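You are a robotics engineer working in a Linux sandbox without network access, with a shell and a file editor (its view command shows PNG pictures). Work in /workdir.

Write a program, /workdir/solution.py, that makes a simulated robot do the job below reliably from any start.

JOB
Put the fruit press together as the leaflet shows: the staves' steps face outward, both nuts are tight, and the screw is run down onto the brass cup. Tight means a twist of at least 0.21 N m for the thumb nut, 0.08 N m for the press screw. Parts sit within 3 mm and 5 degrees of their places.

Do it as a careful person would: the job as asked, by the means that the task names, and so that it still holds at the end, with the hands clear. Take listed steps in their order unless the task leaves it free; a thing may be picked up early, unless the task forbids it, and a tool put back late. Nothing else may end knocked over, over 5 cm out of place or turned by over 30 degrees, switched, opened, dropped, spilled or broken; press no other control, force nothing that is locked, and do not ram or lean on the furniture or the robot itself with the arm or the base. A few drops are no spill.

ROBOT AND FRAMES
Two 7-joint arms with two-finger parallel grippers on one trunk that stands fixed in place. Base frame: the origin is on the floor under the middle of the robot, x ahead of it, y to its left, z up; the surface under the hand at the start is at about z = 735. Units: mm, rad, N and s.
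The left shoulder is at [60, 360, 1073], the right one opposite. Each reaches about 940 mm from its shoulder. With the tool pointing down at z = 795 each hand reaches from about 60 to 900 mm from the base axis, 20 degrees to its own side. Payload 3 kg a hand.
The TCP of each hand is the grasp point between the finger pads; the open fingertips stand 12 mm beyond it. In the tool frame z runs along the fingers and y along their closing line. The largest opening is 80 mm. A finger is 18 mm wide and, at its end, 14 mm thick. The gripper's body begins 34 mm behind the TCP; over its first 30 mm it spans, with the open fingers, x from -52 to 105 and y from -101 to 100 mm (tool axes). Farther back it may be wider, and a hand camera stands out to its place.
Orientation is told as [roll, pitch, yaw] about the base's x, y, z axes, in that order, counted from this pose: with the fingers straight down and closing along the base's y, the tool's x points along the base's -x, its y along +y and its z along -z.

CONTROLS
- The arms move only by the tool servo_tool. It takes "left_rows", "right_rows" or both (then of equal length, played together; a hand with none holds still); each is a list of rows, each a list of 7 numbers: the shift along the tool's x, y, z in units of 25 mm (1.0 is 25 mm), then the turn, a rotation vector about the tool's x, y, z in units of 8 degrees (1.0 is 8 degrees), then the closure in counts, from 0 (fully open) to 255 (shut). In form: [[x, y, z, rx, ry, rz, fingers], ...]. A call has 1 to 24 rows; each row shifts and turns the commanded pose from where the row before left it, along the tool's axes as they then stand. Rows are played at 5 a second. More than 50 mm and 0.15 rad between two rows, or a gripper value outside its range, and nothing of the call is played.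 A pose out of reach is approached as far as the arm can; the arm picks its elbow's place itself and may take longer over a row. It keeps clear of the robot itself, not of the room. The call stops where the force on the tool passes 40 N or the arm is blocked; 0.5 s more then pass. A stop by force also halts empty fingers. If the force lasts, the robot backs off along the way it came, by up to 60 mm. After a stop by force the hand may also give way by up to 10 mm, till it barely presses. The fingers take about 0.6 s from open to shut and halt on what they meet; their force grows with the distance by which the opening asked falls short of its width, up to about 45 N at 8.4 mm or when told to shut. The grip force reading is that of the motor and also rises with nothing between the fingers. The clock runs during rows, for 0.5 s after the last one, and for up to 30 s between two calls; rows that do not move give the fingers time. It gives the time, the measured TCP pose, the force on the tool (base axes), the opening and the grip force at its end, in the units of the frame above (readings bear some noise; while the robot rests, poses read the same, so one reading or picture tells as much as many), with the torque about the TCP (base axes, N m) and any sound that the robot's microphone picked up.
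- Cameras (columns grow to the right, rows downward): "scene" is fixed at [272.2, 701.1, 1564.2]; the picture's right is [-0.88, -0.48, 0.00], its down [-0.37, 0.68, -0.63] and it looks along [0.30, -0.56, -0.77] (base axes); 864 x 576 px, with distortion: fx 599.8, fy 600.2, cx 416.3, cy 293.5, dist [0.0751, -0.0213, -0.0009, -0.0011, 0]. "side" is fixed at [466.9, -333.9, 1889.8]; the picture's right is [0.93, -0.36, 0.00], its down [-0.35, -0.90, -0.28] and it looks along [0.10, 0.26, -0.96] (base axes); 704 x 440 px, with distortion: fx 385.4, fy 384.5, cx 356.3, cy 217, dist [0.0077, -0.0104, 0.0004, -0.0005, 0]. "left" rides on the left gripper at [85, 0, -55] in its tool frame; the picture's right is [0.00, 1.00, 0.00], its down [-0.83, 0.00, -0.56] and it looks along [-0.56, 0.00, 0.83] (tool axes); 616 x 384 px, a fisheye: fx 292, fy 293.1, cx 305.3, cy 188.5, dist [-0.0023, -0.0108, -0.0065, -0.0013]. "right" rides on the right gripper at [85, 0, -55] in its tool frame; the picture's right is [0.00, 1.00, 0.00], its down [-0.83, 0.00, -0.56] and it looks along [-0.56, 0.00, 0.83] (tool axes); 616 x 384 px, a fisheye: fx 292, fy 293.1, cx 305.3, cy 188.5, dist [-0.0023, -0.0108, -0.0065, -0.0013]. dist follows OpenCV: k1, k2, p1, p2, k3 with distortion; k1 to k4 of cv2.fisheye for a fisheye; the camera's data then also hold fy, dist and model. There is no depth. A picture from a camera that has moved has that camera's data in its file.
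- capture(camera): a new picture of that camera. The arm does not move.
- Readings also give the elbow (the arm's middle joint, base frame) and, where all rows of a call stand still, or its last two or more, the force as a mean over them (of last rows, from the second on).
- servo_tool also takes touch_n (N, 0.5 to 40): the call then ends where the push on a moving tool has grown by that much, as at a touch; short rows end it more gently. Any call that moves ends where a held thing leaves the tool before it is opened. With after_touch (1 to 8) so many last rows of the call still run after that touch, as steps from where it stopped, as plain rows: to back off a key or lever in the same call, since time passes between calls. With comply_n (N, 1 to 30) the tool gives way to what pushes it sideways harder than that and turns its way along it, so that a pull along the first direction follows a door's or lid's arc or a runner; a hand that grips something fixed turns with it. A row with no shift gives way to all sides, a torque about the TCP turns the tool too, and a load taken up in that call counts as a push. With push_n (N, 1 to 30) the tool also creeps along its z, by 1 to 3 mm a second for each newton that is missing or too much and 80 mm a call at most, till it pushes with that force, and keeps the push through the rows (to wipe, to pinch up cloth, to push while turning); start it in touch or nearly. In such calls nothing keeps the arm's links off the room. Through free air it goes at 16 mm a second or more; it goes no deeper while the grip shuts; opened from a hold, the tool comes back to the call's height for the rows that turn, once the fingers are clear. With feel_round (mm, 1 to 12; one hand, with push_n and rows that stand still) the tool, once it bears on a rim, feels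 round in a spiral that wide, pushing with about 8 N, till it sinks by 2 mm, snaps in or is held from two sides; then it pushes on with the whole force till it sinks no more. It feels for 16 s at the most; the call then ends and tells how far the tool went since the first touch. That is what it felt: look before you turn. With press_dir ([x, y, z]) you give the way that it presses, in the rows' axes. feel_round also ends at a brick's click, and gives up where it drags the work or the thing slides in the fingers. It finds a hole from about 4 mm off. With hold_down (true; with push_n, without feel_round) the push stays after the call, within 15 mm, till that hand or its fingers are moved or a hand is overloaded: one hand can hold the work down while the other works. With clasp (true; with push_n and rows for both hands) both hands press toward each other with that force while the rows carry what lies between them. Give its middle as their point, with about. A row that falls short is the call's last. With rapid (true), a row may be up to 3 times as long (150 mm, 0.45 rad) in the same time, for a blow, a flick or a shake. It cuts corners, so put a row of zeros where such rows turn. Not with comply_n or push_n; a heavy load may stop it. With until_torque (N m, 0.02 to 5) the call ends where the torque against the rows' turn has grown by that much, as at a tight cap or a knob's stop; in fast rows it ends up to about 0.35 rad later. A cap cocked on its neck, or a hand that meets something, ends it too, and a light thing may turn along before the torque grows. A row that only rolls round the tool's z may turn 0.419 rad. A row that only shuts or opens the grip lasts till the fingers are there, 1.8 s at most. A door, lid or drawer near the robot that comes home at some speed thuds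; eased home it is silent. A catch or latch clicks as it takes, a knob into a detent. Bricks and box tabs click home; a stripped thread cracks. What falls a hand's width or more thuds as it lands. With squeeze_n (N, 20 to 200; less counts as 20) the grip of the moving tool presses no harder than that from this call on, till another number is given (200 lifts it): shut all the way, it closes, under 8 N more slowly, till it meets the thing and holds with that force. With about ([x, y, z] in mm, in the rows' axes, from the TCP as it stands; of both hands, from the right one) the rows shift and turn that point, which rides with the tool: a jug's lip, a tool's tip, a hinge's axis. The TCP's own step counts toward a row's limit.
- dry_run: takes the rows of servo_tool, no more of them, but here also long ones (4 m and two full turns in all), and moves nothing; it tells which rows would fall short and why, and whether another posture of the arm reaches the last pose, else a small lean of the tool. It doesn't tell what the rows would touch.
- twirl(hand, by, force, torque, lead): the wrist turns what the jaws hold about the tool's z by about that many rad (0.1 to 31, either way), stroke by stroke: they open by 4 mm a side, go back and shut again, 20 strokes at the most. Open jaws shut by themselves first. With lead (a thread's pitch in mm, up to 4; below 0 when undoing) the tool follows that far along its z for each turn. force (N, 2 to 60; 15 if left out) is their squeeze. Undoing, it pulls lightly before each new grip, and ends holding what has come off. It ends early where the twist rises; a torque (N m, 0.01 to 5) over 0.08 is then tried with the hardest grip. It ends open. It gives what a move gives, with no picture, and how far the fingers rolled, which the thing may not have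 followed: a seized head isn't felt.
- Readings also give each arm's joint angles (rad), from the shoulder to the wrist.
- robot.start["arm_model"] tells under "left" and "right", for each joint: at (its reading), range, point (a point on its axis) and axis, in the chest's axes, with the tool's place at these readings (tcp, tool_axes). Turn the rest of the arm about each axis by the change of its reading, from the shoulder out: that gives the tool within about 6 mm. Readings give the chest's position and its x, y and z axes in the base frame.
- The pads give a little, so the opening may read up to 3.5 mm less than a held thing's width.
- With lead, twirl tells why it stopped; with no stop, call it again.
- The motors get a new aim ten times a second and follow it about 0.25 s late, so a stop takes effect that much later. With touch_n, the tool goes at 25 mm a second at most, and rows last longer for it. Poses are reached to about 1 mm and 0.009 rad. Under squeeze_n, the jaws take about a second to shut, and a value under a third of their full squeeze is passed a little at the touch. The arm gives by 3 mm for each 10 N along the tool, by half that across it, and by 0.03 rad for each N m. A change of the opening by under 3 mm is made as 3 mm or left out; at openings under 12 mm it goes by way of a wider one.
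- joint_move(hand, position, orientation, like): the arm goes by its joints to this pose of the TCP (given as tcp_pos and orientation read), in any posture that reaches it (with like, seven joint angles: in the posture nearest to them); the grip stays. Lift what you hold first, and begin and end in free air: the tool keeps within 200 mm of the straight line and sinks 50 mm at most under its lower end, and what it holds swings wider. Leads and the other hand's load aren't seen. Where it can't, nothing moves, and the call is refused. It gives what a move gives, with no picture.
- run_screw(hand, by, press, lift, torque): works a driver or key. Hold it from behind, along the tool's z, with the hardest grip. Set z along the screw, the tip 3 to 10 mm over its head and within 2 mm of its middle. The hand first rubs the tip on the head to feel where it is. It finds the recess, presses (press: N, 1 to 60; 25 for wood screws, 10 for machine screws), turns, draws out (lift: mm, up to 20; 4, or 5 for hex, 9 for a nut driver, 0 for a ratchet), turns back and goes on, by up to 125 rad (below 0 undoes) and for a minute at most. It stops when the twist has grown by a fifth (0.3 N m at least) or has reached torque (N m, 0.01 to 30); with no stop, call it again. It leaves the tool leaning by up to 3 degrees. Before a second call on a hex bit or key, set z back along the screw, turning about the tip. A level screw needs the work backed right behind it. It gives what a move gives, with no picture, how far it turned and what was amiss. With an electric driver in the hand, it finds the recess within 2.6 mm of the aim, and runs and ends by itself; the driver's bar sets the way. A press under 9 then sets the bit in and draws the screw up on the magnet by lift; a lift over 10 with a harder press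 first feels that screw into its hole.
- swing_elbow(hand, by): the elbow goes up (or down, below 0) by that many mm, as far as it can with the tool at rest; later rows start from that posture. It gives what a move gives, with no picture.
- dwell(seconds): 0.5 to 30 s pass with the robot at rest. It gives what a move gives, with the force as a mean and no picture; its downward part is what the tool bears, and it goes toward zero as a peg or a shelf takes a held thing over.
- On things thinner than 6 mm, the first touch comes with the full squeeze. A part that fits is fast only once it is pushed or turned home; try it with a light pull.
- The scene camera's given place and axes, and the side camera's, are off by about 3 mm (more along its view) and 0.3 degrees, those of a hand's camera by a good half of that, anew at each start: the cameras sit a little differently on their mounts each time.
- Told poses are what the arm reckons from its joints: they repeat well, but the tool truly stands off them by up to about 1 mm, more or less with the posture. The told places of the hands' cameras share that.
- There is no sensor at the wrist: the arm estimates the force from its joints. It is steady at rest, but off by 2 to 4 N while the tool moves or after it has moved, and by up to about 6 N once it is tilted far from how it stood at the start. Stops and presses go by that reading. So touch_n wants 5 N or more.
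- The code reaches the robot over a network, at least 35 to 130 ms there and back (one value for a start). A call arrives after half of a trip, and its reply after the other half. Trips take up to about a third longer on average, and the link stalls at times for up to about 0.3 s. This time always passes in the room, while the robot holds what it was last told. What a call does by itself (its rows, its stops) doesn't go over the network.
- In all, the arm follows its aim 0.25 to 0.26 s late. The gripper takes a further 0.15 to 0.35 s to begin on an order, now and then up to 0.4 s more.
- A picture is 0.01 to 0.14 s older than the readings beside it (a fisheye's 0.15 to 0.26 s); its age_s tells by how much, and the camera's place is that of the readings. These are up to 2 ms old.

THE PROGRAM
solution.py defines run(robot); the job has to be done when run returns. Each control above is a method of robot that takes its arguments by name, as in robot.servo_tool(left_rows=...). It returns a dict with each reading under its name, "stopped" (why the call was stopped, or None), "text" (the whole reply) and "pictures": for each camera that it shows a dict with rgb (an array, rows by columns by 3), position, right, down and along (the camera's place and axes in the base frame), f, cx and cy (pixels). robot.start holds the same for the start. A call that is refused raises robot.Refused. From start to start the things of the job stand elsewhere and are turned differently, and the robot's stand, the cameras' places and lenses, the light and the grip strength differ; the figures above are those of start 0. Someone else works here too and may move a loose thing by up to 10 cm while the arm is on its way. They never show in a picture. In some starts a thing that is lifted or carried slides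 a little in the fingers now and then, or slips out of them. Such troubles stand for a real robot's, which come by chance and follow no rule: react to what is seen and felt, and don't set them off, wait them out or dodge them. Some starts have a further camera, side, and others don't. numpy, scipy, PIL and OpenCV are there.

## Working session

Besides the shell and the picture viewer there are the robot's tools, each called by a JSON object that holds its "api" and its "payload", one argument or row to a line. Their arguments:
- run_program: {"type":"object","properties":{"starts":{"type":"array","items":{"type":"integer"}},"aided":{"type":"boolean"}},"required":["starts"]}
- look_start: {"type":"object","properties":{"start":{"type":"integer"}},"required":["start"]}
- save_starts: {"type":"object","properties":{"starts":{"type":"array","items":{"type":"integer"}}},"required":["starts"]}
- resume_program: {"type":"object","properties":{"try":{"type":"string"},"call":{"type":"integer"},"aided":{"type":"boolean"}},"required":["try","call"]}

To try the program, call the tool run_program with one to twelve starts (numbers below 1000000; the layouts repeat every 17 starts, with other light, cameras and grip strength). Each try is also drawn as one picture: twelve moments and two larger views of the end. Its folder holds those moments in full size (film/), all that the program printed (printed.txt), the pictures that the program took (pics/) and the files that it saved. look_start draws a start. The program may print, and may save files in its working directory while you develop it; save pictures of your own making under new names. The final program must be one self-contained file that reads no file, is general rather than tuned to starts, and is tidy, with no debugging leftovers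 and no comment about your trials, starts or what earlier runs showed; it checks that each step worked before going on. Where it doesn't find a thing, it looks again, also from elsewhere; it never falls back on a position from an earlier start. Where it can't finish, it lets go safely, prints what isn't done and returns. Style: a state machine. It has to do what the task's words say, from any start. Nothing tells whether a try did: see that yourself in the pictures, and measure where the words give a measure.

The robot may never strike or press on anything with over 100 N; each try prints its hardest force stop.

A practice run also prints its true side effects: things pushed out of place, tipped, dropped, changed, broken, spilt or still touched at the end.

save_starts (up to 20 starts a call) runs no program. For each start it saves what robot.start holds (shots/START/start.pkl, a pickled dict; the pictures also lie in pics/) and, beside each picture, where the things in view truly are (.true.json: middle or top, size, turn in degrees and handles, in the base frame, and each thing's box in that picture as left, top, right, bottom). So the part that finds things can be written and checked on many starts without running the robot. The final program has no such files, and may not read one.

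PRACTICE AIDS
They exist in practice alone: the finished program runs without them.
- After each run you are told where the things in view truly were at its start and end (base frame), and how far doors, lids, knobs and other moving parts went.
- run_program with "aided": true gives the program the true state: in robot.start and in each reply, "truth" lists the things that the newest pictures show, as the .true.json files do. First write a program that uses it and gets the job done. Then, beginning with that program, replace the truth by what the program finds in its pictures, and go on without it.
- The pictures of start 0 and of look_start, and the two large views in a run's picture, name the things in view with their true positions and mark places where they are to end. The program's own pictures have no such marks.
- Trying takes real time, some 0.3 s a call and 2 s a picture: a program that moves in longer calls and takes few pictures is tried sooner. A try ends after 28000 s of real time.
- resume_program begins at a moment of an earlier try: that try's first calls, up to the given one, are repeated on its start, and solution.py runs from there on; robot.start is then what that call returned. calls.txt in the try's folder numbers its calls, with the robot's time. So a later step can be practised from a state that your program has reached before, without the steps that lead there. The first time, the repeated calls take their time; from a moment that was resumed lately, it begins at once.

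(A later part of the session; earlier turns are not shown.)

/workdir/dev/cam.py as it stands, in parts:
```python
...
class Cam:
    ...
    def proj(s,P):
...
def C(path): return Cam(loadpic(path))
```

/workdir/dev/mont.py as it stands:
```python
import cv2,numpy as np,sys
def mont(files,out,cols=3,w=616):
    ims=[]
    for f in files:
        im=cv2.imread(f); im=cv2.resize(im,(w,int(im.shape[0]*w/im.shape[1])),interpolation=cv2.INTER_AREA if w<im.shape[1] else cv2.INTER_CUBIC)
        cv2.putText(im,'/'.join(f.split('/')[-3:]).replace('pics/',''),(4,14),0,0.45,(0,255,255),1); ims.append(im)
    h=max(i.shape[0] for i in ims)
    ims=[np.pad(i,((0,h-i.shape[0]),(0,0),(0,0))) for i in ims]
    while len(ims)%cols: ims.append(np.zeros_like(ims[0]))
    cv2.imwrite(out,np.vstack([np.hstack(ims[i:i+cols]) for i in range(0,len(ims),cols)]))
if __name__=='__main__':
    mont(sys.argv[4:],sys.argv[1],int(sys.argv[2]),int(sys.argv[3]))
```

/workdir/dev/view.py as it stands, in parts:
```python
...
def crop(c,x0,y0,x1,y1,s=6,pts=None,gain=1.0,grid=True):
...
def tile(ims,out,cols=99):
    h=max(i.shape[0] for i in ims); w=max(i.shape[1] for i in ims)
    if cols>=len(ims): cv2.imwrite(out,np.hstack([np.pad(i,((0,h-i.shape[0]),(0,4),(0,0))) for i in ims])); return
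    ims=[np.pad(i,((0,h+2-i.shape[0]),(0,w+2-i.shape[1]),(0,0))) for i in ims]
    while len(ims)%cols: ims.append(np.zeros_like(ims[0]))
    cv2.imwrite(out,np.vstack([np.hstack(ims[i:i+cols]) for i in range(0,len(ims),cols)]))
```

View /workdir/out/a.png

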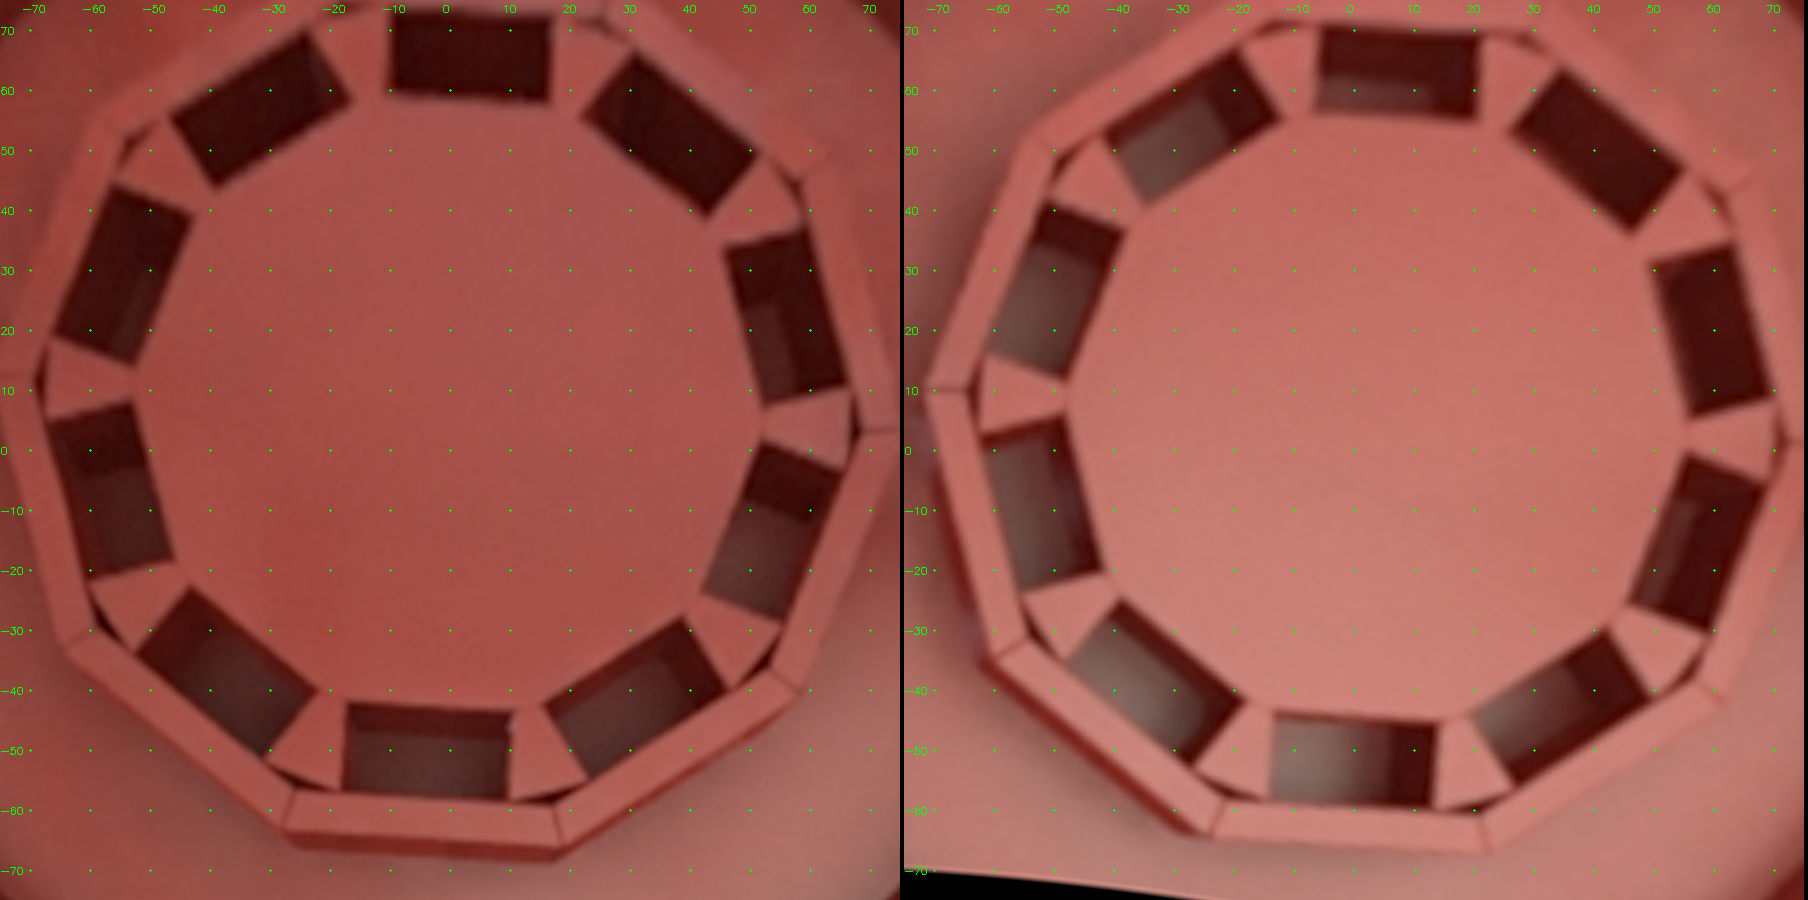

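```bash
cd /workdir/dev; cat > fit.py <<'E'
from view import *
from scipy.spatial.transform import Rotation as Rot
from scipy.ndimage import map_coordinates
import copy
def corrected(c,m):
    d=copy.copy(c); d.o=c.o+c.R.T@m[:3]; d.R=Rot.from_rotvec(np.array(m[3:6])/1000).as_matrix()@c.R; return d
def seg(a,b,n,pol=0,trim=0.12):
    a=np.array(a,float);b=np.array(b,float); t=np.linspace(trim,1-trim,n)[:,None]
    T=(b-a)/np.linalg.norm(b-a)
    return np.hstack([a+t*(b-a),np.tile(T,(n,1)),np.full((n,1),pol)])
def circ(r,z,n=48,pol=0,a0=0,a1=360,c=(0,0)):
    a=np.radians(np.linspace(a0,a1,n,endpoint=False))
    return np.stack([c[0]+r*np.cos(a),c[1]+r*np.sin(a),0*a+z,-np.sin(a),np.cos(a),0*a,0*a+pol],1)
def place(E,x,y,z,yaw):
    R=Rot.from_euler('z',yaw,degrees=True).as_matrix(); F=E.copy()
    F[:,:3]=E[:,:3]@R.T+[x,y,z]; F[:,3:6]=E[:,3:6]@R.T; return F
def handmask(c,uv):
    if not c.fish: return np.ones(len(uv),bool)
    u=np.abs(uv[:,0]-c.c[0]); v=uv[:,1]
    bad=((v>258)&(u>92)&(u<165+(v-258)*0.9))|(v>380-u*u/1500)
    return ~bad&(np.hypot(uv[:,0]-c.c[0],v-c.c[1])<295)&(v>3)
def search(c,img,E,r,thr=4):
    uv=c.proj(E[:,:3]); t=c.proj(E[:,:3]+0.2*E[:,3:6])-uv; t/=np.linalg.norm(t,axis=1,keepdims=True)+1e-12
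    n=np.stack([t[:,1],-t[:,0]],1)
    s=np.arange(-r-1,r+1.01,0.25)
    prof=0
    for w in (-0.7,0,0.7):
        q=uv[:,None]+n[:,None]*s[None,:,None]+t[:,None]*w
        prof=prof+np.stack([map_coordinates(img[...,k],[q[...,1],q[...,0]],order=1,mode='nearest') for k in range(img.shape[2])],-1)/3
    g=(prof[:,4:]-prof[:,:-4]); s=s[2:-2]
    pol=E[:,6]
    m=np.where(pol[:,None]!=0,g[...,0]*pol[:,None],np.linalg.norm(g,axis=-1))
    i=np.argmax((m*np.exp(-0.5*(s/(r*1.2))**2))[:,2:-2],1)+2; k=np.arange(len(i))
    for _ in range(3): i=np.clip(i+(m[k,i+1]>m[k,i])*1-(m[k,i-1]>m[k,i])*1,2,len(s)-3)
    a,b,cc=m[k,i-2],m[k,i],m[k,i+2]
    off=s[i]+np.clip(0.5*(a-cc)/np.minimum(a-2*b+cc,-1e-6),-1,1)*0.5
    ok=(b>thr)&(np.abs(off)<r)&handmask(c,uv)
    return uv+n*off[:,None],n,ok,b
def fit(model,p0,sig,cams,imgs,m0=np.zeros(6),msig=None,radii=(6,4,3,2,2,1.5),verbose=True,vsig=None):
    """model(p,cam)->edges"""
    p0=np.array(p0,float); n=len(p0); nv=len(cams)
    x0=np.r_[p0,m0,np.zeros(6*nv)]; sg=np.r_[sig,msig if msig is not None else np.zeros(6),np.tile(vsig,nv) if vsig is not None else np.zeros(6*nv)]
    free=np.nonzero(sg>0)[0]; x=x0.copy()
    cc=lambda x,i:corrected(cams[i],x[n:n+6]+x[n+6+6*i:n+12+6*i])
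    for r in radii:
        obs=[search(cc(x,i),imgs[i],model(x[:n],cams[i]),r) for i in range(nv)]
        def res(x): return np.concatenate([np.sum((cc(x,i).proj(model(x[:n],cams[i])[:,:3])-o[0])*o[1],1)[o[2]] for i,o in enumerate(obs)])
        for it in range(2):
            e=res(x); J=np.zeros((len(e),len(free)))
            for j,k in enumerate(free):
                y=x.copy(); y[k]+=0.01; J[:,j]=(res(y)-e)/0.01
            d=np.zeros(len(free))
            for _ in range(4):
                w=1/(1+((e+J@d)/(r*0.25))**2)/0.6**2
                H=J.T@(J*w[:,None])+np.diag(1/sg[free]**2)
                d=-np.linalg.solve(H,J.T@(w*e)+(x-x0)[free]/sg[free]**2)
            x[free]+=d
    e=res(x); sd=np.zeros(len(x)); sd[free]=np.sqrt(np.diag(np.linalg.inv(H)))
    if verbose:
        np.set_printoptions(precision=2,suppress=True,linewidth=200)
        print('p',x[:n],'\n sd',sd[:n],'\n m',x[n:n+6],sd[n:n+6],'n',len(e),'med',np.median(np.abs(e)))
        if vsig is not None: print(x[n+6:].reshape(-1,6))
    return x[:n],x[n:n+6]
def chan(c,w=None):
    im=c.rgb.astype(np.float32)
    if w is not None: im=(im@np.array(w,np.float32))[...,None]
    return cv2.GaussianBlur(im,(0,0),0.6).reshape(im.shape)
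E
cat > f1.py <<'E'
from fit import *
d='../runs/003_start0/pics/'
cams=[C(d+f'0{i}_right.png') for i in (42,45,47,50,54,56,59)]
def model(p,c):
    x,y,z,yaw,r,w,t=p; E=[]
    q=[(r-t/2,-w/2,0),(r+t/2,-w/2,0),(r+t/2,w/2,0),(r-t/2,w/2,0)]
    e=np.vstack([seg(q[i],q[(i+1)%4],(3,6)[i%2],-1,0.2) for i in range(4)])
    return np.vstack([place(place(e,0,0,0,18+36*k),x,y,z,yaw) for k in range(10)])
imgs=[chan(c,[1,0,0]) for c in cams]
p,m=fit(model,[582,-118,795,-3,55,27,14.5],[5,5,5,3,3,2,2],cams,imgs,msig=[2,2,2,4,4,4],radii=(6,6,4,3,2,2,1.5))
p,m=fit(model,p,[5,5,5,3,3,2,2],cams,imgs,m0=m,msig=[2,2,2,4,4,4],radii=(2,1.5),vsig=[.3,.3,.3,1,1,1])
tile([crop(corrected(c,m),190,40,440,270,4,corrected(c,m).proj(model(p,c)[:,:3])) for c in cams[3:5]],'../out/a.png')
E
python3 f1.py
```

```text
p [ 581.65 -122.02  792.46   -3.42   56.07   26.59   14.65] 
 sd [0.05 0.06 1.55 0.05 0.05 0.07 0.06] 
 m [ -2.66  -4.09   1.06  -1.16 -10.76  -2.02] [0.23 0.93 1.29 0.77 0.88 0.57] n 1212 med 0.36477668451331785
p [ 581.79 -122.45  792.71   -3.5    56.03   26.6    14.67] 
 sd [0.22 0.21 1.91 0.15 0.16 0.1  0.06] 
 m [-0.99 -4.7   1.14  1.4  -3.54  0.91] [0.41 1.09 1.55 1.14 1.64 2.2 ] n 1250 med 0.109183835818699
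[[ 0.29 -0.42  0.07 -1.31 -0.6  -0.38]
 [ 0.13 -0.12  0.06 -0.45 -0.42  0.1 ]
 [ 0.1  -0.06  0.24 -0.49 -0.08 -0.89]
 [-0.12  0.59 -0.22  2.21  0.16  1.11]
 [-0.45 -0.28 -0.03 -0.31  1.35  0.1 ]
 [-0.04  0.51  0.14  1.33  0.04  0.68]
 [ 0.12 -0.23 -0.26 -0.83  0.01 -0.54]]
```

View /workdir/out/a.png

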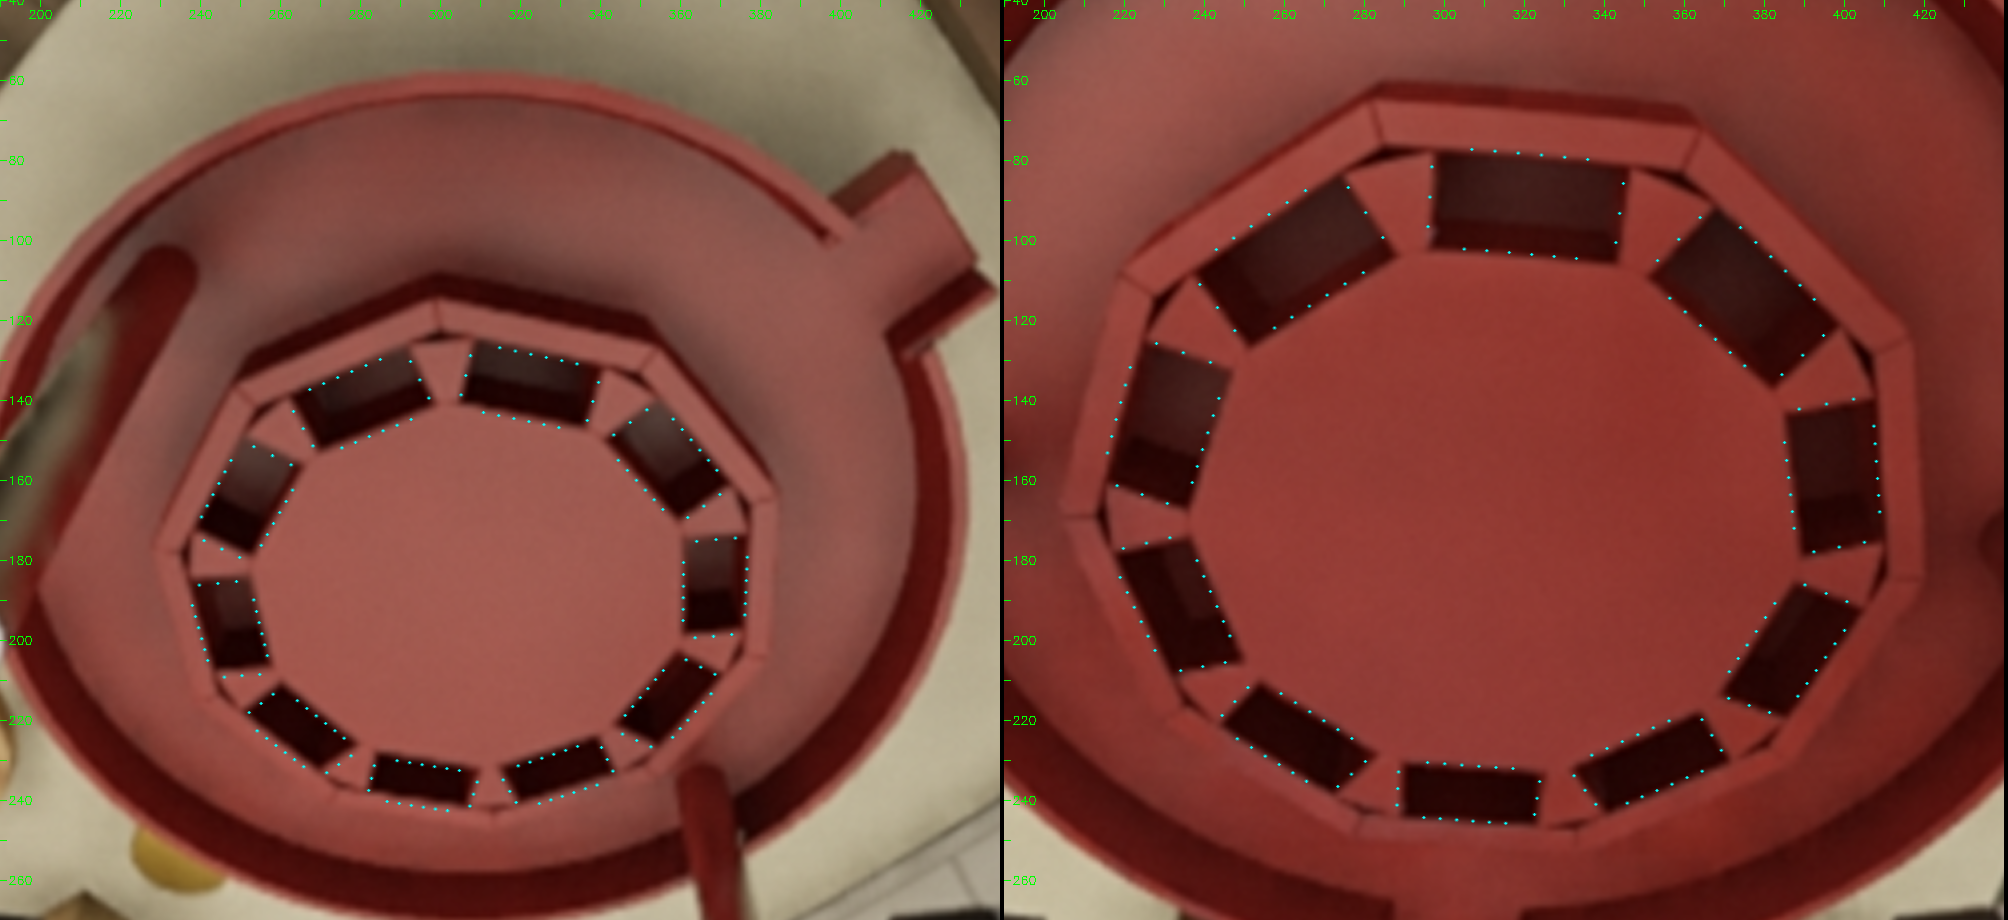

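```bash
cd /workdir; cat > dev/mot.py <<'E'
import numpy as np, math
from scipy.spatial.transform import Rotation as Rot
np.set_printoptions(precision=2,suppress=True,linewidth=200)
R0=np.diag([-1.,1,-1])
def ori(yaw=0,pitch=0,roll=0):
    return Rot.from_euler('xyz',[roll,pitch,yaw],degrees=True).as_matrix()@R0
class Bot:
    def __init__(s,robot):
        s.r=robot; s.last=dict(robot.start); s.g={'left':0,'right':0}; s.cmd={h:s.pose(h) for h in s.g}
    def upd(s,rep):
        s.last.update(rep); return rep
    def pose(s,h):
        return np.array(s.last[h+'_tcp_pos'],float), Rot.from_euler('xyz',s.last[h+'_orientation']).as_matrix()@R0
    def rows(s,h,p1,R1,step=45,astep=0.14):
        p,R=s.cmd[h]; rv=Rot.from_matrix(R.T@R1).as_rotvec()
        n=max(1,math.ceil(np.linalg.norm(p1-p)/step),math.ceil(np.linalg.norm(rv)/astep))
        out=[]
        for i in range(n):
            Ri=R@Rot.from_rotvec(rv*i/n).as_matrix()
            out.append([*(Ri.T@(p1-p)/n/25),*(np.degrees(rv)/n/8),s.g[h]])
        return [[float(v) for v in r] for r in out]
    def show(s,h,tag,p1=None,R1=None):
        p,R=s.pose(h); rep=s.last
        if p1 is None: p1,R1=s.cmd[h]
        print(h,tag,'t',rep['time'],'to',np.round(p1,1),'err',np.round(p-p1,1),np.round(np.degrees(Rot.from_matrix(R@R1.T).as_rotvec()),2),'F',rep[h+'_wrist_force'],'T',rep[h+'_ft_torque'],'w',rep[h+'_gripper_width'],rep[h+'_grip_force'])
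        extra=[l for l in rep['text'].split('\n') if not l.startswith(('left','right','time','chest'))]
        if extra: print('     ',extra)
    def move(s,h,p1,R1=None,step=45,**kw):
        p1=np.array(p1,float)
        if R1 is None: R1=s.cmd[h][1]
        rows=s.rows(h,p1,R1,step)
        s.cmd[h]=(p1,R1)
        for i in range(0,len(rows),24):
            rep=s.upd(s.r.servo_tool(**{h+'_rows':rows[i:i+24]},**kw))
            if rep['stopped']: s.cmd[h]=s.pose(h); break
        s.show(h,'move',p1,R1)
        return rep
    def grip(s,h,g,**kw):
        s.g[h]=g
        rep=s.upd(s.r.servo_tool(**{h+'_rows':[[0,0,0,0,0,0,g]]},**kw)); s.show(h,'grip %d'%g); return rep
    def dwell(s,h,t=0.5):
        s.upd(s.r.dwell(seconds=t)); s.show(h,'dwell')
    def cap(s,c):
        if c in s.g: s.dwell(c)
        return s.r.capture(camera=c)['pictures'][c]
    def camto(s,h,cp,R,**kw):
        return s.move(h,np.array(cp,float)-R@np.array([85,0,-55.]),R,**kw)
E
cat dev/mot.py > solution.py; cat >> solution.py <<'E'
def run(robot):
    b=Bot(robot); h='left'
    b.move(h,[520,100,1000],ori(-90))
    b.dwell(h); b.dwell(h)
    for d in ([.2,0,0],[.2,0,0],[.2,0,0],[.5,0,0],[-.2,0,0],[-.2,0,0],[-.5,0,0],[0,.3,0],[0,.3,0],[0,-.3,0],[0,-.3,0],[0,0,-5],[0,0,-5],[0,0,5],[0,0,5]):
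        b.move(h,b.cmd[h][0]+d)
    for i in range(3):
        b.move(h,[560,130,1040],ori(-60)); b.move(h,[520,100,1000],ori(-90)); b.dwell(h)
    # look at the left hand with the right camera
    b.move(h,[560,40,1100],ori(0))
    b.move('right',[560,-200,1100],ori(0))
    b.move('right',[560,-170,1120],ori(90,-50)); b.cap('right')
    b.move(h,[560,40,1100],ori(-45)); b.cap('right')
    b.move(h,[560,40,1100],ori(-90)); b.cap('right')
    b.move(h,[560,40,1100],ori(90)); b.cap('right')
    b.move(h,[560,40,1100],ori(0))
    for g in (100,160,180,255,180): b.grip(h,g)
    b.move(h,[487.5,129.5,900],ori(-92.8)); b.cap(h)
    b.move(h,[487.5,129.5,836],step=15); b.cap(h)
    b.grip(h,255); b.cap(h)
    b.move(h,[487.5,129.5,876],step=10); b.cap(h)
    b.move(h,[487.5,129.5,1000]); b.cap(h)
    b.move(h,[560,20,1130],ori(0)); b.cap('right'); b.cap(h)
    b.move(h,[560,20,1130],ori(-90)); b.cap('right')
E
```

```text
(no output)
```

{"api": "run_program", "payload": {
  "starts": [0],
  "aided": true
}}

```text
start 0: the program ran to its end; ended at 87 s after 70 calls; force stops 0; side effects: press stave0 is still touched; picture: runs/004_start0/film.png
truly, at the start (base frame, mm): press base middle [581.0, -112.0, 837.0], turned 177.0 degrees; stave middle [487.0, 129.0, 793.0], turned -93.0 degrees; stave middle [485.0, 78.0, 793.0], turned -93.0 degrees; stave middle [529.0, 127.0, 793.0], turned -93.0 degrees; stave middle [527.0, 76.0, 793.0], turned -93.0 degrees; stave middle [571.0, 125.0, 793.0], turned -93.0 degrees; stave middle [568.0, 74.0, 793.0], turned -93.0 degrees; stave middle [613.0, 123.0, 793.0], turned -93.0 degrees; stave middle [610.0, 72.0, 793.0], turned -93.0 degrees; stave middle [655.0, 121.0, 793.0], turned -93.0 degrees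; stave middle [652.0, 69.0, 793.0], turned -93.0 degrees; wide hoop middle [578.0, 395.0, 743.0], turned 106.0 degrees; narrow hoop middle [853.0, 285.0, 743.0], turned 122.0 degrees; pressing plate middle [505.0, -325.0, 771.0], turned -95.0 degrees; thrust cup middle [610.0, -289.0, 743.0], turned -116.0 degrees; press beam middle [754.0, -402.0, 748.0], turned -72.0 degrees
truly, at the end (base frame, mm): press base middle [581.0, -112.0, 837.0], turned 177.0 degrees; stave middle [557.0, 20.0, 1084.0], turned -90.0 degrees; stave middle [485.0, 78.0, 793.0], turned -93.0 degrees; stave middle [529.0, 127.0, 793.0], turned -93.0 degrees; stave middle [527.0, 76.0, 793.0], turned -93.0 degrees; stave middle [571.0, 125.0, 793.0], turned -93.0 degrees; stave middle [569.0, 74.0, 793.0], turned -93.0 degrees; stave middle [613.0, 123.0, 793.0], turned -93.0 degrees; stave middle [610.0, 72.0, 793.0], turned -93.0 degrees; stave middle [655.0, 121.0, 793.0], turned -93.0 degrees; stave middle [652.0, 69.0, 793.0], turned -93.0 degrees; wide hoop middle [578.0, 395.0, 743.0], turned 106.0 degrees; narrow hoop middle [853.0, 285.0, 743.0], turned 122.0 degrees; pressing plate middle [505.0, -325.0, 771.0], turned -95.0 degrees; thrust cup middle [610.0, -289.0, 743.0], turned -116.0 degrees; press beam middle [754.0, -402.0, 748.0], turned -72.0 degrees
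 -0.11] F [0.6, 0.1, -0.4] T [0.08, -0.13, -0.27] w 29.9 0.1
left grip 180 t 60.4 to [ 560.   40. 1100.] err [ 0.  -0.2  0.5] [ 0.11 -0.   -0.11] F [0.6, 0.1, -0.3] T [0.06, -0.13, -0.28] w 24.0 0.0
left grip 255 t 61.6 to [ 560.   40. 1100.] err [ 0.  -0.2  0.5] [ 0.11 -0.   -0.11] F [0.6, 0.1, -0.4] T [0.05, -0.12, -0.26] w 0.0 34.6
left grip 180 t 62.8 to [ 560.   40. 1100.] err [ 0.  -0.2  0.5] [ 0.11 -0.   -0.11] F [0.5, 0.1, -0.3] T [0.05, -0.14, -0.28] w 24.0 0.0
left move t 65.8 to [487.5 129.5 900. ] err [-0.3  0.1 -0.9] [ 0.29 -0.01 -0.02] F [2.3, -1.6, -1.1] T [0.2, 0.05, -0.07] w 24.0 0.1
left dwell t 67.1 to [487.5 129.5 900. ] err [-0.2 -0.3 -0.5] [ 0.29 -0.01  0.21] F [2.0, -1.8, -1.3] T [0.27, 0.04, -0.11] w 24.0 0.0
left move t 68.8 to [487.5 129.5 836. ] err [-0.7 -0.2 -0.5] [-0.13 -0.22  0.21] F [0.1, -0.2, 0.3] T [0.14, -0.2, 0.06] w 24.0 0.1
left dwell t 69.9 to [487.5 129.5 836. ] err [-0.7 -0.3 -0.3] [-0.13 -0.22  0.21] F [0.1, -0.3, 0.2] T [0.15, -0.2, 0.07] w 24.0 0.1
left grip 255 t 71.2 to [487.5 129.5 836. ] err [-1.1 -0.3 -0.1] [-0.11  0.12  0.21] F [-1.3, 0.6, 0.3] T [-0.02, 0.04, -0.03] w 12.9 45.2
left dwell t 72.3 to [487.5 129.5 836. ] err [-1.1 -0.3 -0.1] [-0.11  0.12  0.21] F [-1.3, 0.6, 0.3] T [-0.02, 0.04, -0.03] w 12.9 44.9
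left move t 73.8 to [487.5 129.5 876. ] err [0.  0.1 0.3] [-0.13 -0.22  0.21] F [0.2, -1.0, 0.1] T [0.24, -0.13, -0.45] w 7.1 45.2
left dwell t 74.9 to [487.5 129.5 876. ] err [0.  0.1 0.1] [-0.13 -0.22  0.21] F [0.1, -0.9, 0.1] T [0.25, -0.14, -0.46] w 7.1 45.4
left move t 76.2 to [ 487.5  129.5 1000. ] err [ 0.2 -0.1 -0.3] [-0.16  0.24  0.21] F [-0.1, -0.9, -1.7] T [0.14, -0.12, -0.26] w 7.1 45.3
left dwell t 77.3 to [ 487.5  129.5 1000. ] err [ 0.  -0.2 -0.5] [-0.16  0.18  0.1 ] F [-0.6, -1.2, -1.5] T [0.23, -0.18, -0.27] w 7.1 44.8
left move t 80.4 to [ 560.   20. 1130.] err [-0.3 -0.1 -0.8] [-0.11  0.   -0.4 ] F [-0.7, -0.3, -2.0] T [0.02, -0.13, -0.11] w 7.1 45.3
right dwell t 81.5 to [ 560. -170. 1120.] err [ 0.  -0.6 -0.2] [-0.1  -0.11 -0.12] F [0.8, 2.0, 2.2] T [-0.56, 0.04, 0.18] w 80.1 0.0
left dwell t 82.8 to [ 560.   20. 1130.] err [-0.2 -0.4 -0.7] [ 0.    0.   -0.29] F [-0.2, -0.1, -1.8] T [0.06, -0.1, -0.09] w 7.1 44.9
left move t 85.9 to [ 560.   20. 1130.] err [-0.5  0.4 -0.8] [-0.11 -0.    0.5 ] F [0.3, -0.5, -2.0] T [0.12, -0.22, -0.23] w 7.1 45.1
right dwell t 87.0 to [ 560. -170. 1120.] err [ 0.  -0.4 -0.2] [-0.1  -0.11 -0.12] F [1.7, 1.7, 1.5] T [-0.43, 0.16, 0.27] w 80.1 0.0
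```

```bash
cd /workdir; d=$(ls -d runs/* | tail -1); cat $d/printed.txt; ls $d/pics/*.png
```

```text
left move t 3.1 to [ 520.  100. 1000.] err [-0.1 -0.4  0.3] [-0.11  0.   -0.18] F [0.0, 0.8, 0.5] T [-0.06, -0.15, -0.24] w 80.1 0.1
left dwell t 4.2 to [ 520.  100. 1000.] err [-0.3  0.   0.7] [-0.17  0.   -0.13] F [-0.4, -0.3, -1.2] T [0.05, -0.37, -0.24] w 80.1 0.1
left dwell t 5.3 to [ 520.  100. 1000.] err [-0.3  0.   0.7] [-0.17  0.   -0.13] F [-0.4, -0.3, -1.1] T [0.05, -0.38, -0.23] w 80.1 0.0
left move t 6.1 to [ 520.2  100.  1000. ] err [-0.5  0.   0.7] [-0.17  0.   -0.13] F [-0.4, -0.4, -1.1] T [0.05, -0.37, -0.25] w 80.1 0.1
left move t 6.9 to [ 520.4  100.  1000. ] err [-0.7  0.   0.7] [-0.17  0.   -0.13] F [-0.3, -0.3, -1.1] T [0.05, -0.36, -0.25] w 80.1 0.0
left move t 7.7 to [ 520.6  100.  1000. ] err [-0.9  0.   0.7] [-0.17  0.   -0.13] F [-0.3, -0.4, -1.1] T [0.05, -0.37, -0.23] w 80.1 0.1
left move t 8.5 to [ 521.1  100.  1000. ] err [-0.  -0.4  0.5] [-0.17  0.   -0.13] F [-0.3, -1.5, -1.7] T [0.18, -0.3, -0.14] w 80.1 0.0
left move t 9.3 to [ 520.9  100.  1000. ] err [ 0.2 -0.4  0.7] [-0.17  0.   -0.13] F [-0.4, -1.6, -1.7] T [0.17, -0.33, -0.16] w 80.1 0.1
left move t 10.1 to [ 520.7  100.  1000. ] err [ 0.4 -0.5  0.7] [-0.17  0.   -0.13] F [-0.2, -1.5, -1.6] T [0.18, -0.27, -0.15] w 80.1 0.1
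left move t 10.9 to [ 520.2  100.  1000. ] err [-0.2  0.   0.6] [-0.17  0.   -0.13] F [1.2, -1.3, -1.1] T [0.2, -0.14, -0.25] w 80.1 0.0
left move t 11.7 to [ 520.2  100.3 1000. ] err [-0.3 -0.2  0.4] [-0.17  0.   -0.13] F [1.2, -1.2, -1.0] T [0.22, -0.14, -0.26] w 80.1 0.1
left move t 12.5 to [ 520.2  100.6 1000. ] err [-0.3 -0.6  0.5] [-0.17  0.   -0.13] F [1.2, -1.2, -1.0] T [0.23, -0.15, -0.26] w 80.1 0.1
left move t 13.3 to [ 520.2  100.3 1000. ] err [-0.3 -0.2  0.5] [-0.17  0.   -0.13] F [1.2, -1.2, -1.0] T [0.2, -0.13, -0.24] w 80.1 0.0
left move t 14.1 to [ 520.2  100.  1000. ] err [-0.3  0.1  0.5] [-0.17  0.   -0.13] F [1.2, -1.1, -1.0] T [0.23, -0.13, -0.26] w 80.1 0.0
left move t 14.9 to [520.2 100.  995. ] err [-0.3  0.2  0.8] [-0.17  0.   -0.13] F [1.1, 0.0, 0.0] T [0.18, -0.07, -0.07] w 80.1 0.2
left move t 15.7 to [520.2 100.  990. ] err [-0.1 -0.1  0.7] [-0.17  0.   -0.13] F [0.0, -1.2, -0.9] T [0.33, -0.28, -0.01] w 80.1 0.0
left move t 16.5 to [520.2 100.  995. ] err [-0.3  0.   0.4] [-0.17  0.   -0.13] F [0.4, -0.5, -2.0] T [0.08, -0.25, -0.31] w 80.1 0.1
left move t 17.3 to [ 520.2  100.  1000. ] err [-0.1  0.1  0.9] [-0.17  0.   -0.13] F [-0.2, -0.9, -2.2] T [0.21, -0.13, -0.41] w 80.1 0.1
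left move t 18.7 to [ 560.  130. 1040.] err [-0.2  0.1  0.4] [-0.06  0.1  -0.1 ] F [0.3, -1.5, 0.0] T [0.24, -0.1, -0.26] w 80.1 0.1
left move t 20.1 to [ 520.  100. 1000.] err [-0.5  0.2  0.9] [ 0.11 -0.   -0.41] F [0.4, -0.6, 0.6] T [0.23, 0.04, -0.16] w 80.1 0.0
left dwell t 21.2 to [ 520.  100. 1000.] err [0.4 0.1 0.5] [ 0.06  0.11 -0.18] F [0.5, -1.0, -0.1] T [0.27, 0.04, -0.15] w 80.1 0.1
left move t 22.6 to [ 560.  130. 1040.] err [0.  0.3 0.8] [-0.1  -0.06  0.13] F [-0.1, -0.6, -1.3] T [-0.12, -0.26, -0.32] w 80.1 0.1
left move t 24.0 to [ 520.  100. 1000.] err [ 0.1 -0.8  0.7] [ 0.11 -0.   -0.18] F [1.2, -0.6, -1.3] T [0.22, 0.16, -0.15] w 80.1 0.1
left dwell t 25.1 to [ 520.  100. 1000.] err [ 0.3 -0.5  0.9] [0.  0.  0.1] F [1.2, -0.3, -1.4] T [0.17, 0.16, -0.17] w 80.1 0.0
left move t 26.5 to [ 560.  130. 1040.] err [-0.1  0.1  0.4] [-0.15 -0.09  0.01] F [-0.7, -1.6, -1.6] T [0.18, -0.09, -0.2] w 80.1 0.0
left move t 27.9 to [ 520.  100. 1000.] err [ 0.  -0.5  0.4] [-0.   -0.11 -0.36] F [1.0, 0.0, -1.4] T [0.25, 0.12, -0.14] w 80.1 0.0
left dwell t 29.0 to [ 520.  100. 1000.] err [ 0.2 -0.3  0.5] [ 0.    0.   -0.18] F [0.9, 0.0, -1.3] T [0.25, 0.11, -0.14] w 80.1 0.1
left move t 32.0 to [ 560.   40. 1100.] err [ 0.1 -0.8  0.3] [-0.06  0.    0.  ] F [0.8, 0.8, -2.6] T [-0.04, 0.0, -0.36] w 80.1 0.1
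right move t 34.2 to [ 560. -200. 1100.] err [-0.9 -1.  -0.1] [ 0.11 -0.11  0.  ] F [0.4, 0.9, -0.5] T [-0.08, 0.15, -0.19] w 80.1 0.0
right move t 38.1 to [ 560. -170. 1120.] err [ 0.  -0.4 -0.1] [-0.1  -0.11 -0.12] F [0.5, 2.1, 2.1] T [-0.51, 0.03, -0.06] w 80.1 0.1
right dwell t 39.2 to [ 560. -170. 1120.] err [ 0.  -0.4 -0.2] [-0.1  -0.11 -0.12] F [0.7, 2.0, 2.3] T [-0.52, 0.04, -0.05] w 80.1 0.1
left move t 41.1 to [ 560.   40. 1100.] err [ 0.1 -0.1  0.2] [ 0.    0.16 -0.09] F [1.0, -0.9, -0.1] T [0.15, 0.1, -0.2] w 80.1 0.1
right dwell t 42.2 to [ 560. -170. 1120.] err [ 0.  -0.4 -0.2] [-0.1  -0.11 -0.12] F [0.5, 2.1, 2.2] T [-0.52, 0.03, -0.07] w 80.1 0.1
left move t 44.2 to [ 560.   40. 1100.] err [ 0.1 -0.6  0.2] [ 0.11  0.23 -0.18] F [1.0, -1.0, -0.5] T [0.3, -0.02, -0.18] w 80.1 0.0
right dwell t 45.3 to [ 560. -170. 1120.] err [ 0.  -0.4 -0.2] [-0.1  -0.11 -0.12] F [0.6, 2.0, 2.2] T [-0.53, 0.04, -0.05] w 80.1 0.1
left move t 52.3 to [ 560.   40. 1100.] err [ 0.3 -0.1  0.4] [-0.29  0.11  0.18] F [-0.2, -1.1, -0.6] T [0.29, -0.18, -0.38] w 80.1 0.0
right dwell t 53.4 to [ 560. -170. 1120.] err [ 0.  -0.5 -0.2] [-0.1  -0.11 -0.12] F [-0.8, 0.8, 1.8] T [-0.31, -0.23, -0.02] w 80.1 0.1
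left move t 56.6 to [ 560.   40. 1100.] err [-0.1 -0.1  0.4] [ 0.11 -0.   -0.11] F [0.5, 0.2, 0.0] T [0.01, -0.14, -0.28] w 80.1 0.1
left grip 100 t 58.0 to [ 560.   40. 1100.] err [ 0.  -0.2  0.5] [ 0.11 -0.   -0.11] F [0.6, 0.1, -0.3] T [0.06, -0.13, -0.27] w 49.0 0.2
left grip 160 t 59.2 to [ 560.   40. 1100.] err [ 0.  -0.2  0.5] [ 0.11 -0.   -0.11] F [0.6, 0.1, -0.4] T [0.08, -0.13, -0.27] w 29.9 0.1
left grip 180 t 60.4 to [ 560.   40. 1100.] err [ 0.  -0.2  0.5] [ 0.11 -0.   -0.11] F [0.6, 0.1, -0.3] T [0.06, -0.13, -0.28] w 24.0 0.0
left grip 255 t 61.6 to [ 560.   40. 1100.] err [ 0.  -0.2  0.5] [ 0.11 -0.   -0.11] F [0.6, 0.1, -0.4] T [0.05, -0.12, -0.26] w 0.0 34.6
left grip 180 t 62.8 to [ 560.   40. 1100.] err [ 0.  -0.2  0.5] [ 0.11 -0.   -0.11] F [0.5, 0.1, -0.3] T [0.05, -0.14, -0.28] w 24.0 0.0
left move t 65.8 to [487.5 129.5 900. ] err [-0.3  0.1 -0.9] [ 0.29 -0.01 -0.02] F [2.3, -1.6, -1.1] T [0.2, 0.05, -0.07] w 24.0 0.1
left dwell t 67.1 to [487.5 129.5 900. ] err [-0.2 -0.3 -0.5] [ 0.29 -0.01  0.21] F [2.0, -1.8, -1.3] T [0.27, 0.04, -0.11] w 24.0 0.0
left move t 68.8 to [487.5 129.5 836. ] err [-0.7 -0.2 -0.5] [-0.13 -0.22  0.21] F [0.1, -0.2, 0.3] T [0.14, -0.2, 0.06] w 24.0 0.1
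left dwell t 69.9 to [487.5 129.5 836. ] err [-0.7 -0.3 -0.3] [-0.13 -0.22  0.21] F [0.1, -0.3, 0.2] T [0.15, -0.2, 0.07] w 24.0 0.1
left grip 255 t 71.2 to [487.5 129.5 836. ] err [-1.1 -0.3 -0.1] [-0.11  0.12  0.21] F [-1.3, 0.6, 0.3] T [-0.02, 0.04, -0.03] w 12.9 45.2
left dwell t 72.3 to [487.5 129.5 836. ] err [-1.1 -0.3 -0.1] [-0.11  0.12  0.21] F [-1.3, 0.6, 0.3] T [-0.02, 0.04, -0.03] w 12.9 44.9
left move t 73.8 to [487.5 129.5 876. ] err [0.  0.1 0.3] [-0.13 -0.22  0.21] F [0.2, -1.0, 0.1] T [0.24, -0.13, -0.45] w 7.1 45.2
left dwell t 74.9 to [487.5 129.5 876. ] err [0.  0.1 0.1] [-0.13 -0.22  0.21] F [0.1, -0.9, 0.1] T [0.25, -0.14, -0.46] w 7.1 45.4
left move t 76.2 to [ 487.5  129.5 1000. ] err [ 0.2 -0.1 -0.3] [-0.16  0.24  0.21] F [-0.1, -0.9, -1.7] T [0.14, -0.12, -0.26] w 7.1 45.3
left dwell t 77.3 to [ 487.5  129.5 1000. ] err [ 0.  -0.2 -0.5] [-0.16  0.18  0.1 ] F [-0.6, -1.2, -1.5] T [0.23, -0.18, -0.27] w 7.1 44.8
left move t 80.4 to [ 560.   20. 1130.] err [-0.3 -0.1 -0.8] [-0.11  0.   -0.4 ] F [-0.7, -0.3, -2.0] T [0.02, -0.13, -0.11] w 7.1 45.3
right dwell t 81.5 to [ 560. -170. 1120.] err [ 0.  -0.6 -0.2] [-0.1  -0.11 -0.12] F [0.8, 2.0, 2.2] T [-0.56, 0.04, 0.18] w 80.1 0.0
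left dwell t 82.8 to [ 560.   20. 1130.] err [-0.2 -0.4 -0.7] [ 0.    0.   -0.29] F [-0.2, -0.1, -1.8] T [0.06, -0.1, -0.09] w 7.1 44.9
left move t 85.9 to [ 560.   20. 1130.] err [-0.5  0.4 -0.8] [-0.11 -0.    0.5 ] F [0.3, -0.5, -2.0] T [0.12, -0.22, -0.23] w 7.1 45.1
right dwell t 87.0 to [ 560. -170. 1120.] err [ 0.  -0.4 -0.2] [-0.1  -0.11 -0.12] F [1.7, 1.7, 1.5] T [-0.43, 0.16, 0.27] w 80.1 0.0
runs/004_start0/pics/000_left.png
runs/004_start0/pics/000_right.png
runs/004_start0/pics/000_scene.png
runs/004_start0/pics/000_side.png
runs/004_start0/pics/039_right.png
runs/004_start0/pics/042_right.png
runs/004_start0/pics/046_right.png
runs/004_start0/pics/050_right.png
runs/004_start0/pics/061_left.png
runs/004_start0/pics/064_left.png
runs/004_start0/pics/068_left.png
runs/004_start0/pics/071_left.png
runs/004_start0/pics/075_left.png
runs/004_start0/pics/079_right.png
runs/004_start0/pics/081_left.png
runs/004_start0/pics/085_right.png
```

```bash
cd /workdir; d=runs/004_start0/pics; python3 dev/mont.py out/a.png 2 924 $d/0{39,46,79,85}_right.png;  python3 dev/mont.py out/b.png 2 924 $d/0{61,68,71,75}_left.png
```

```text
(no output)
```

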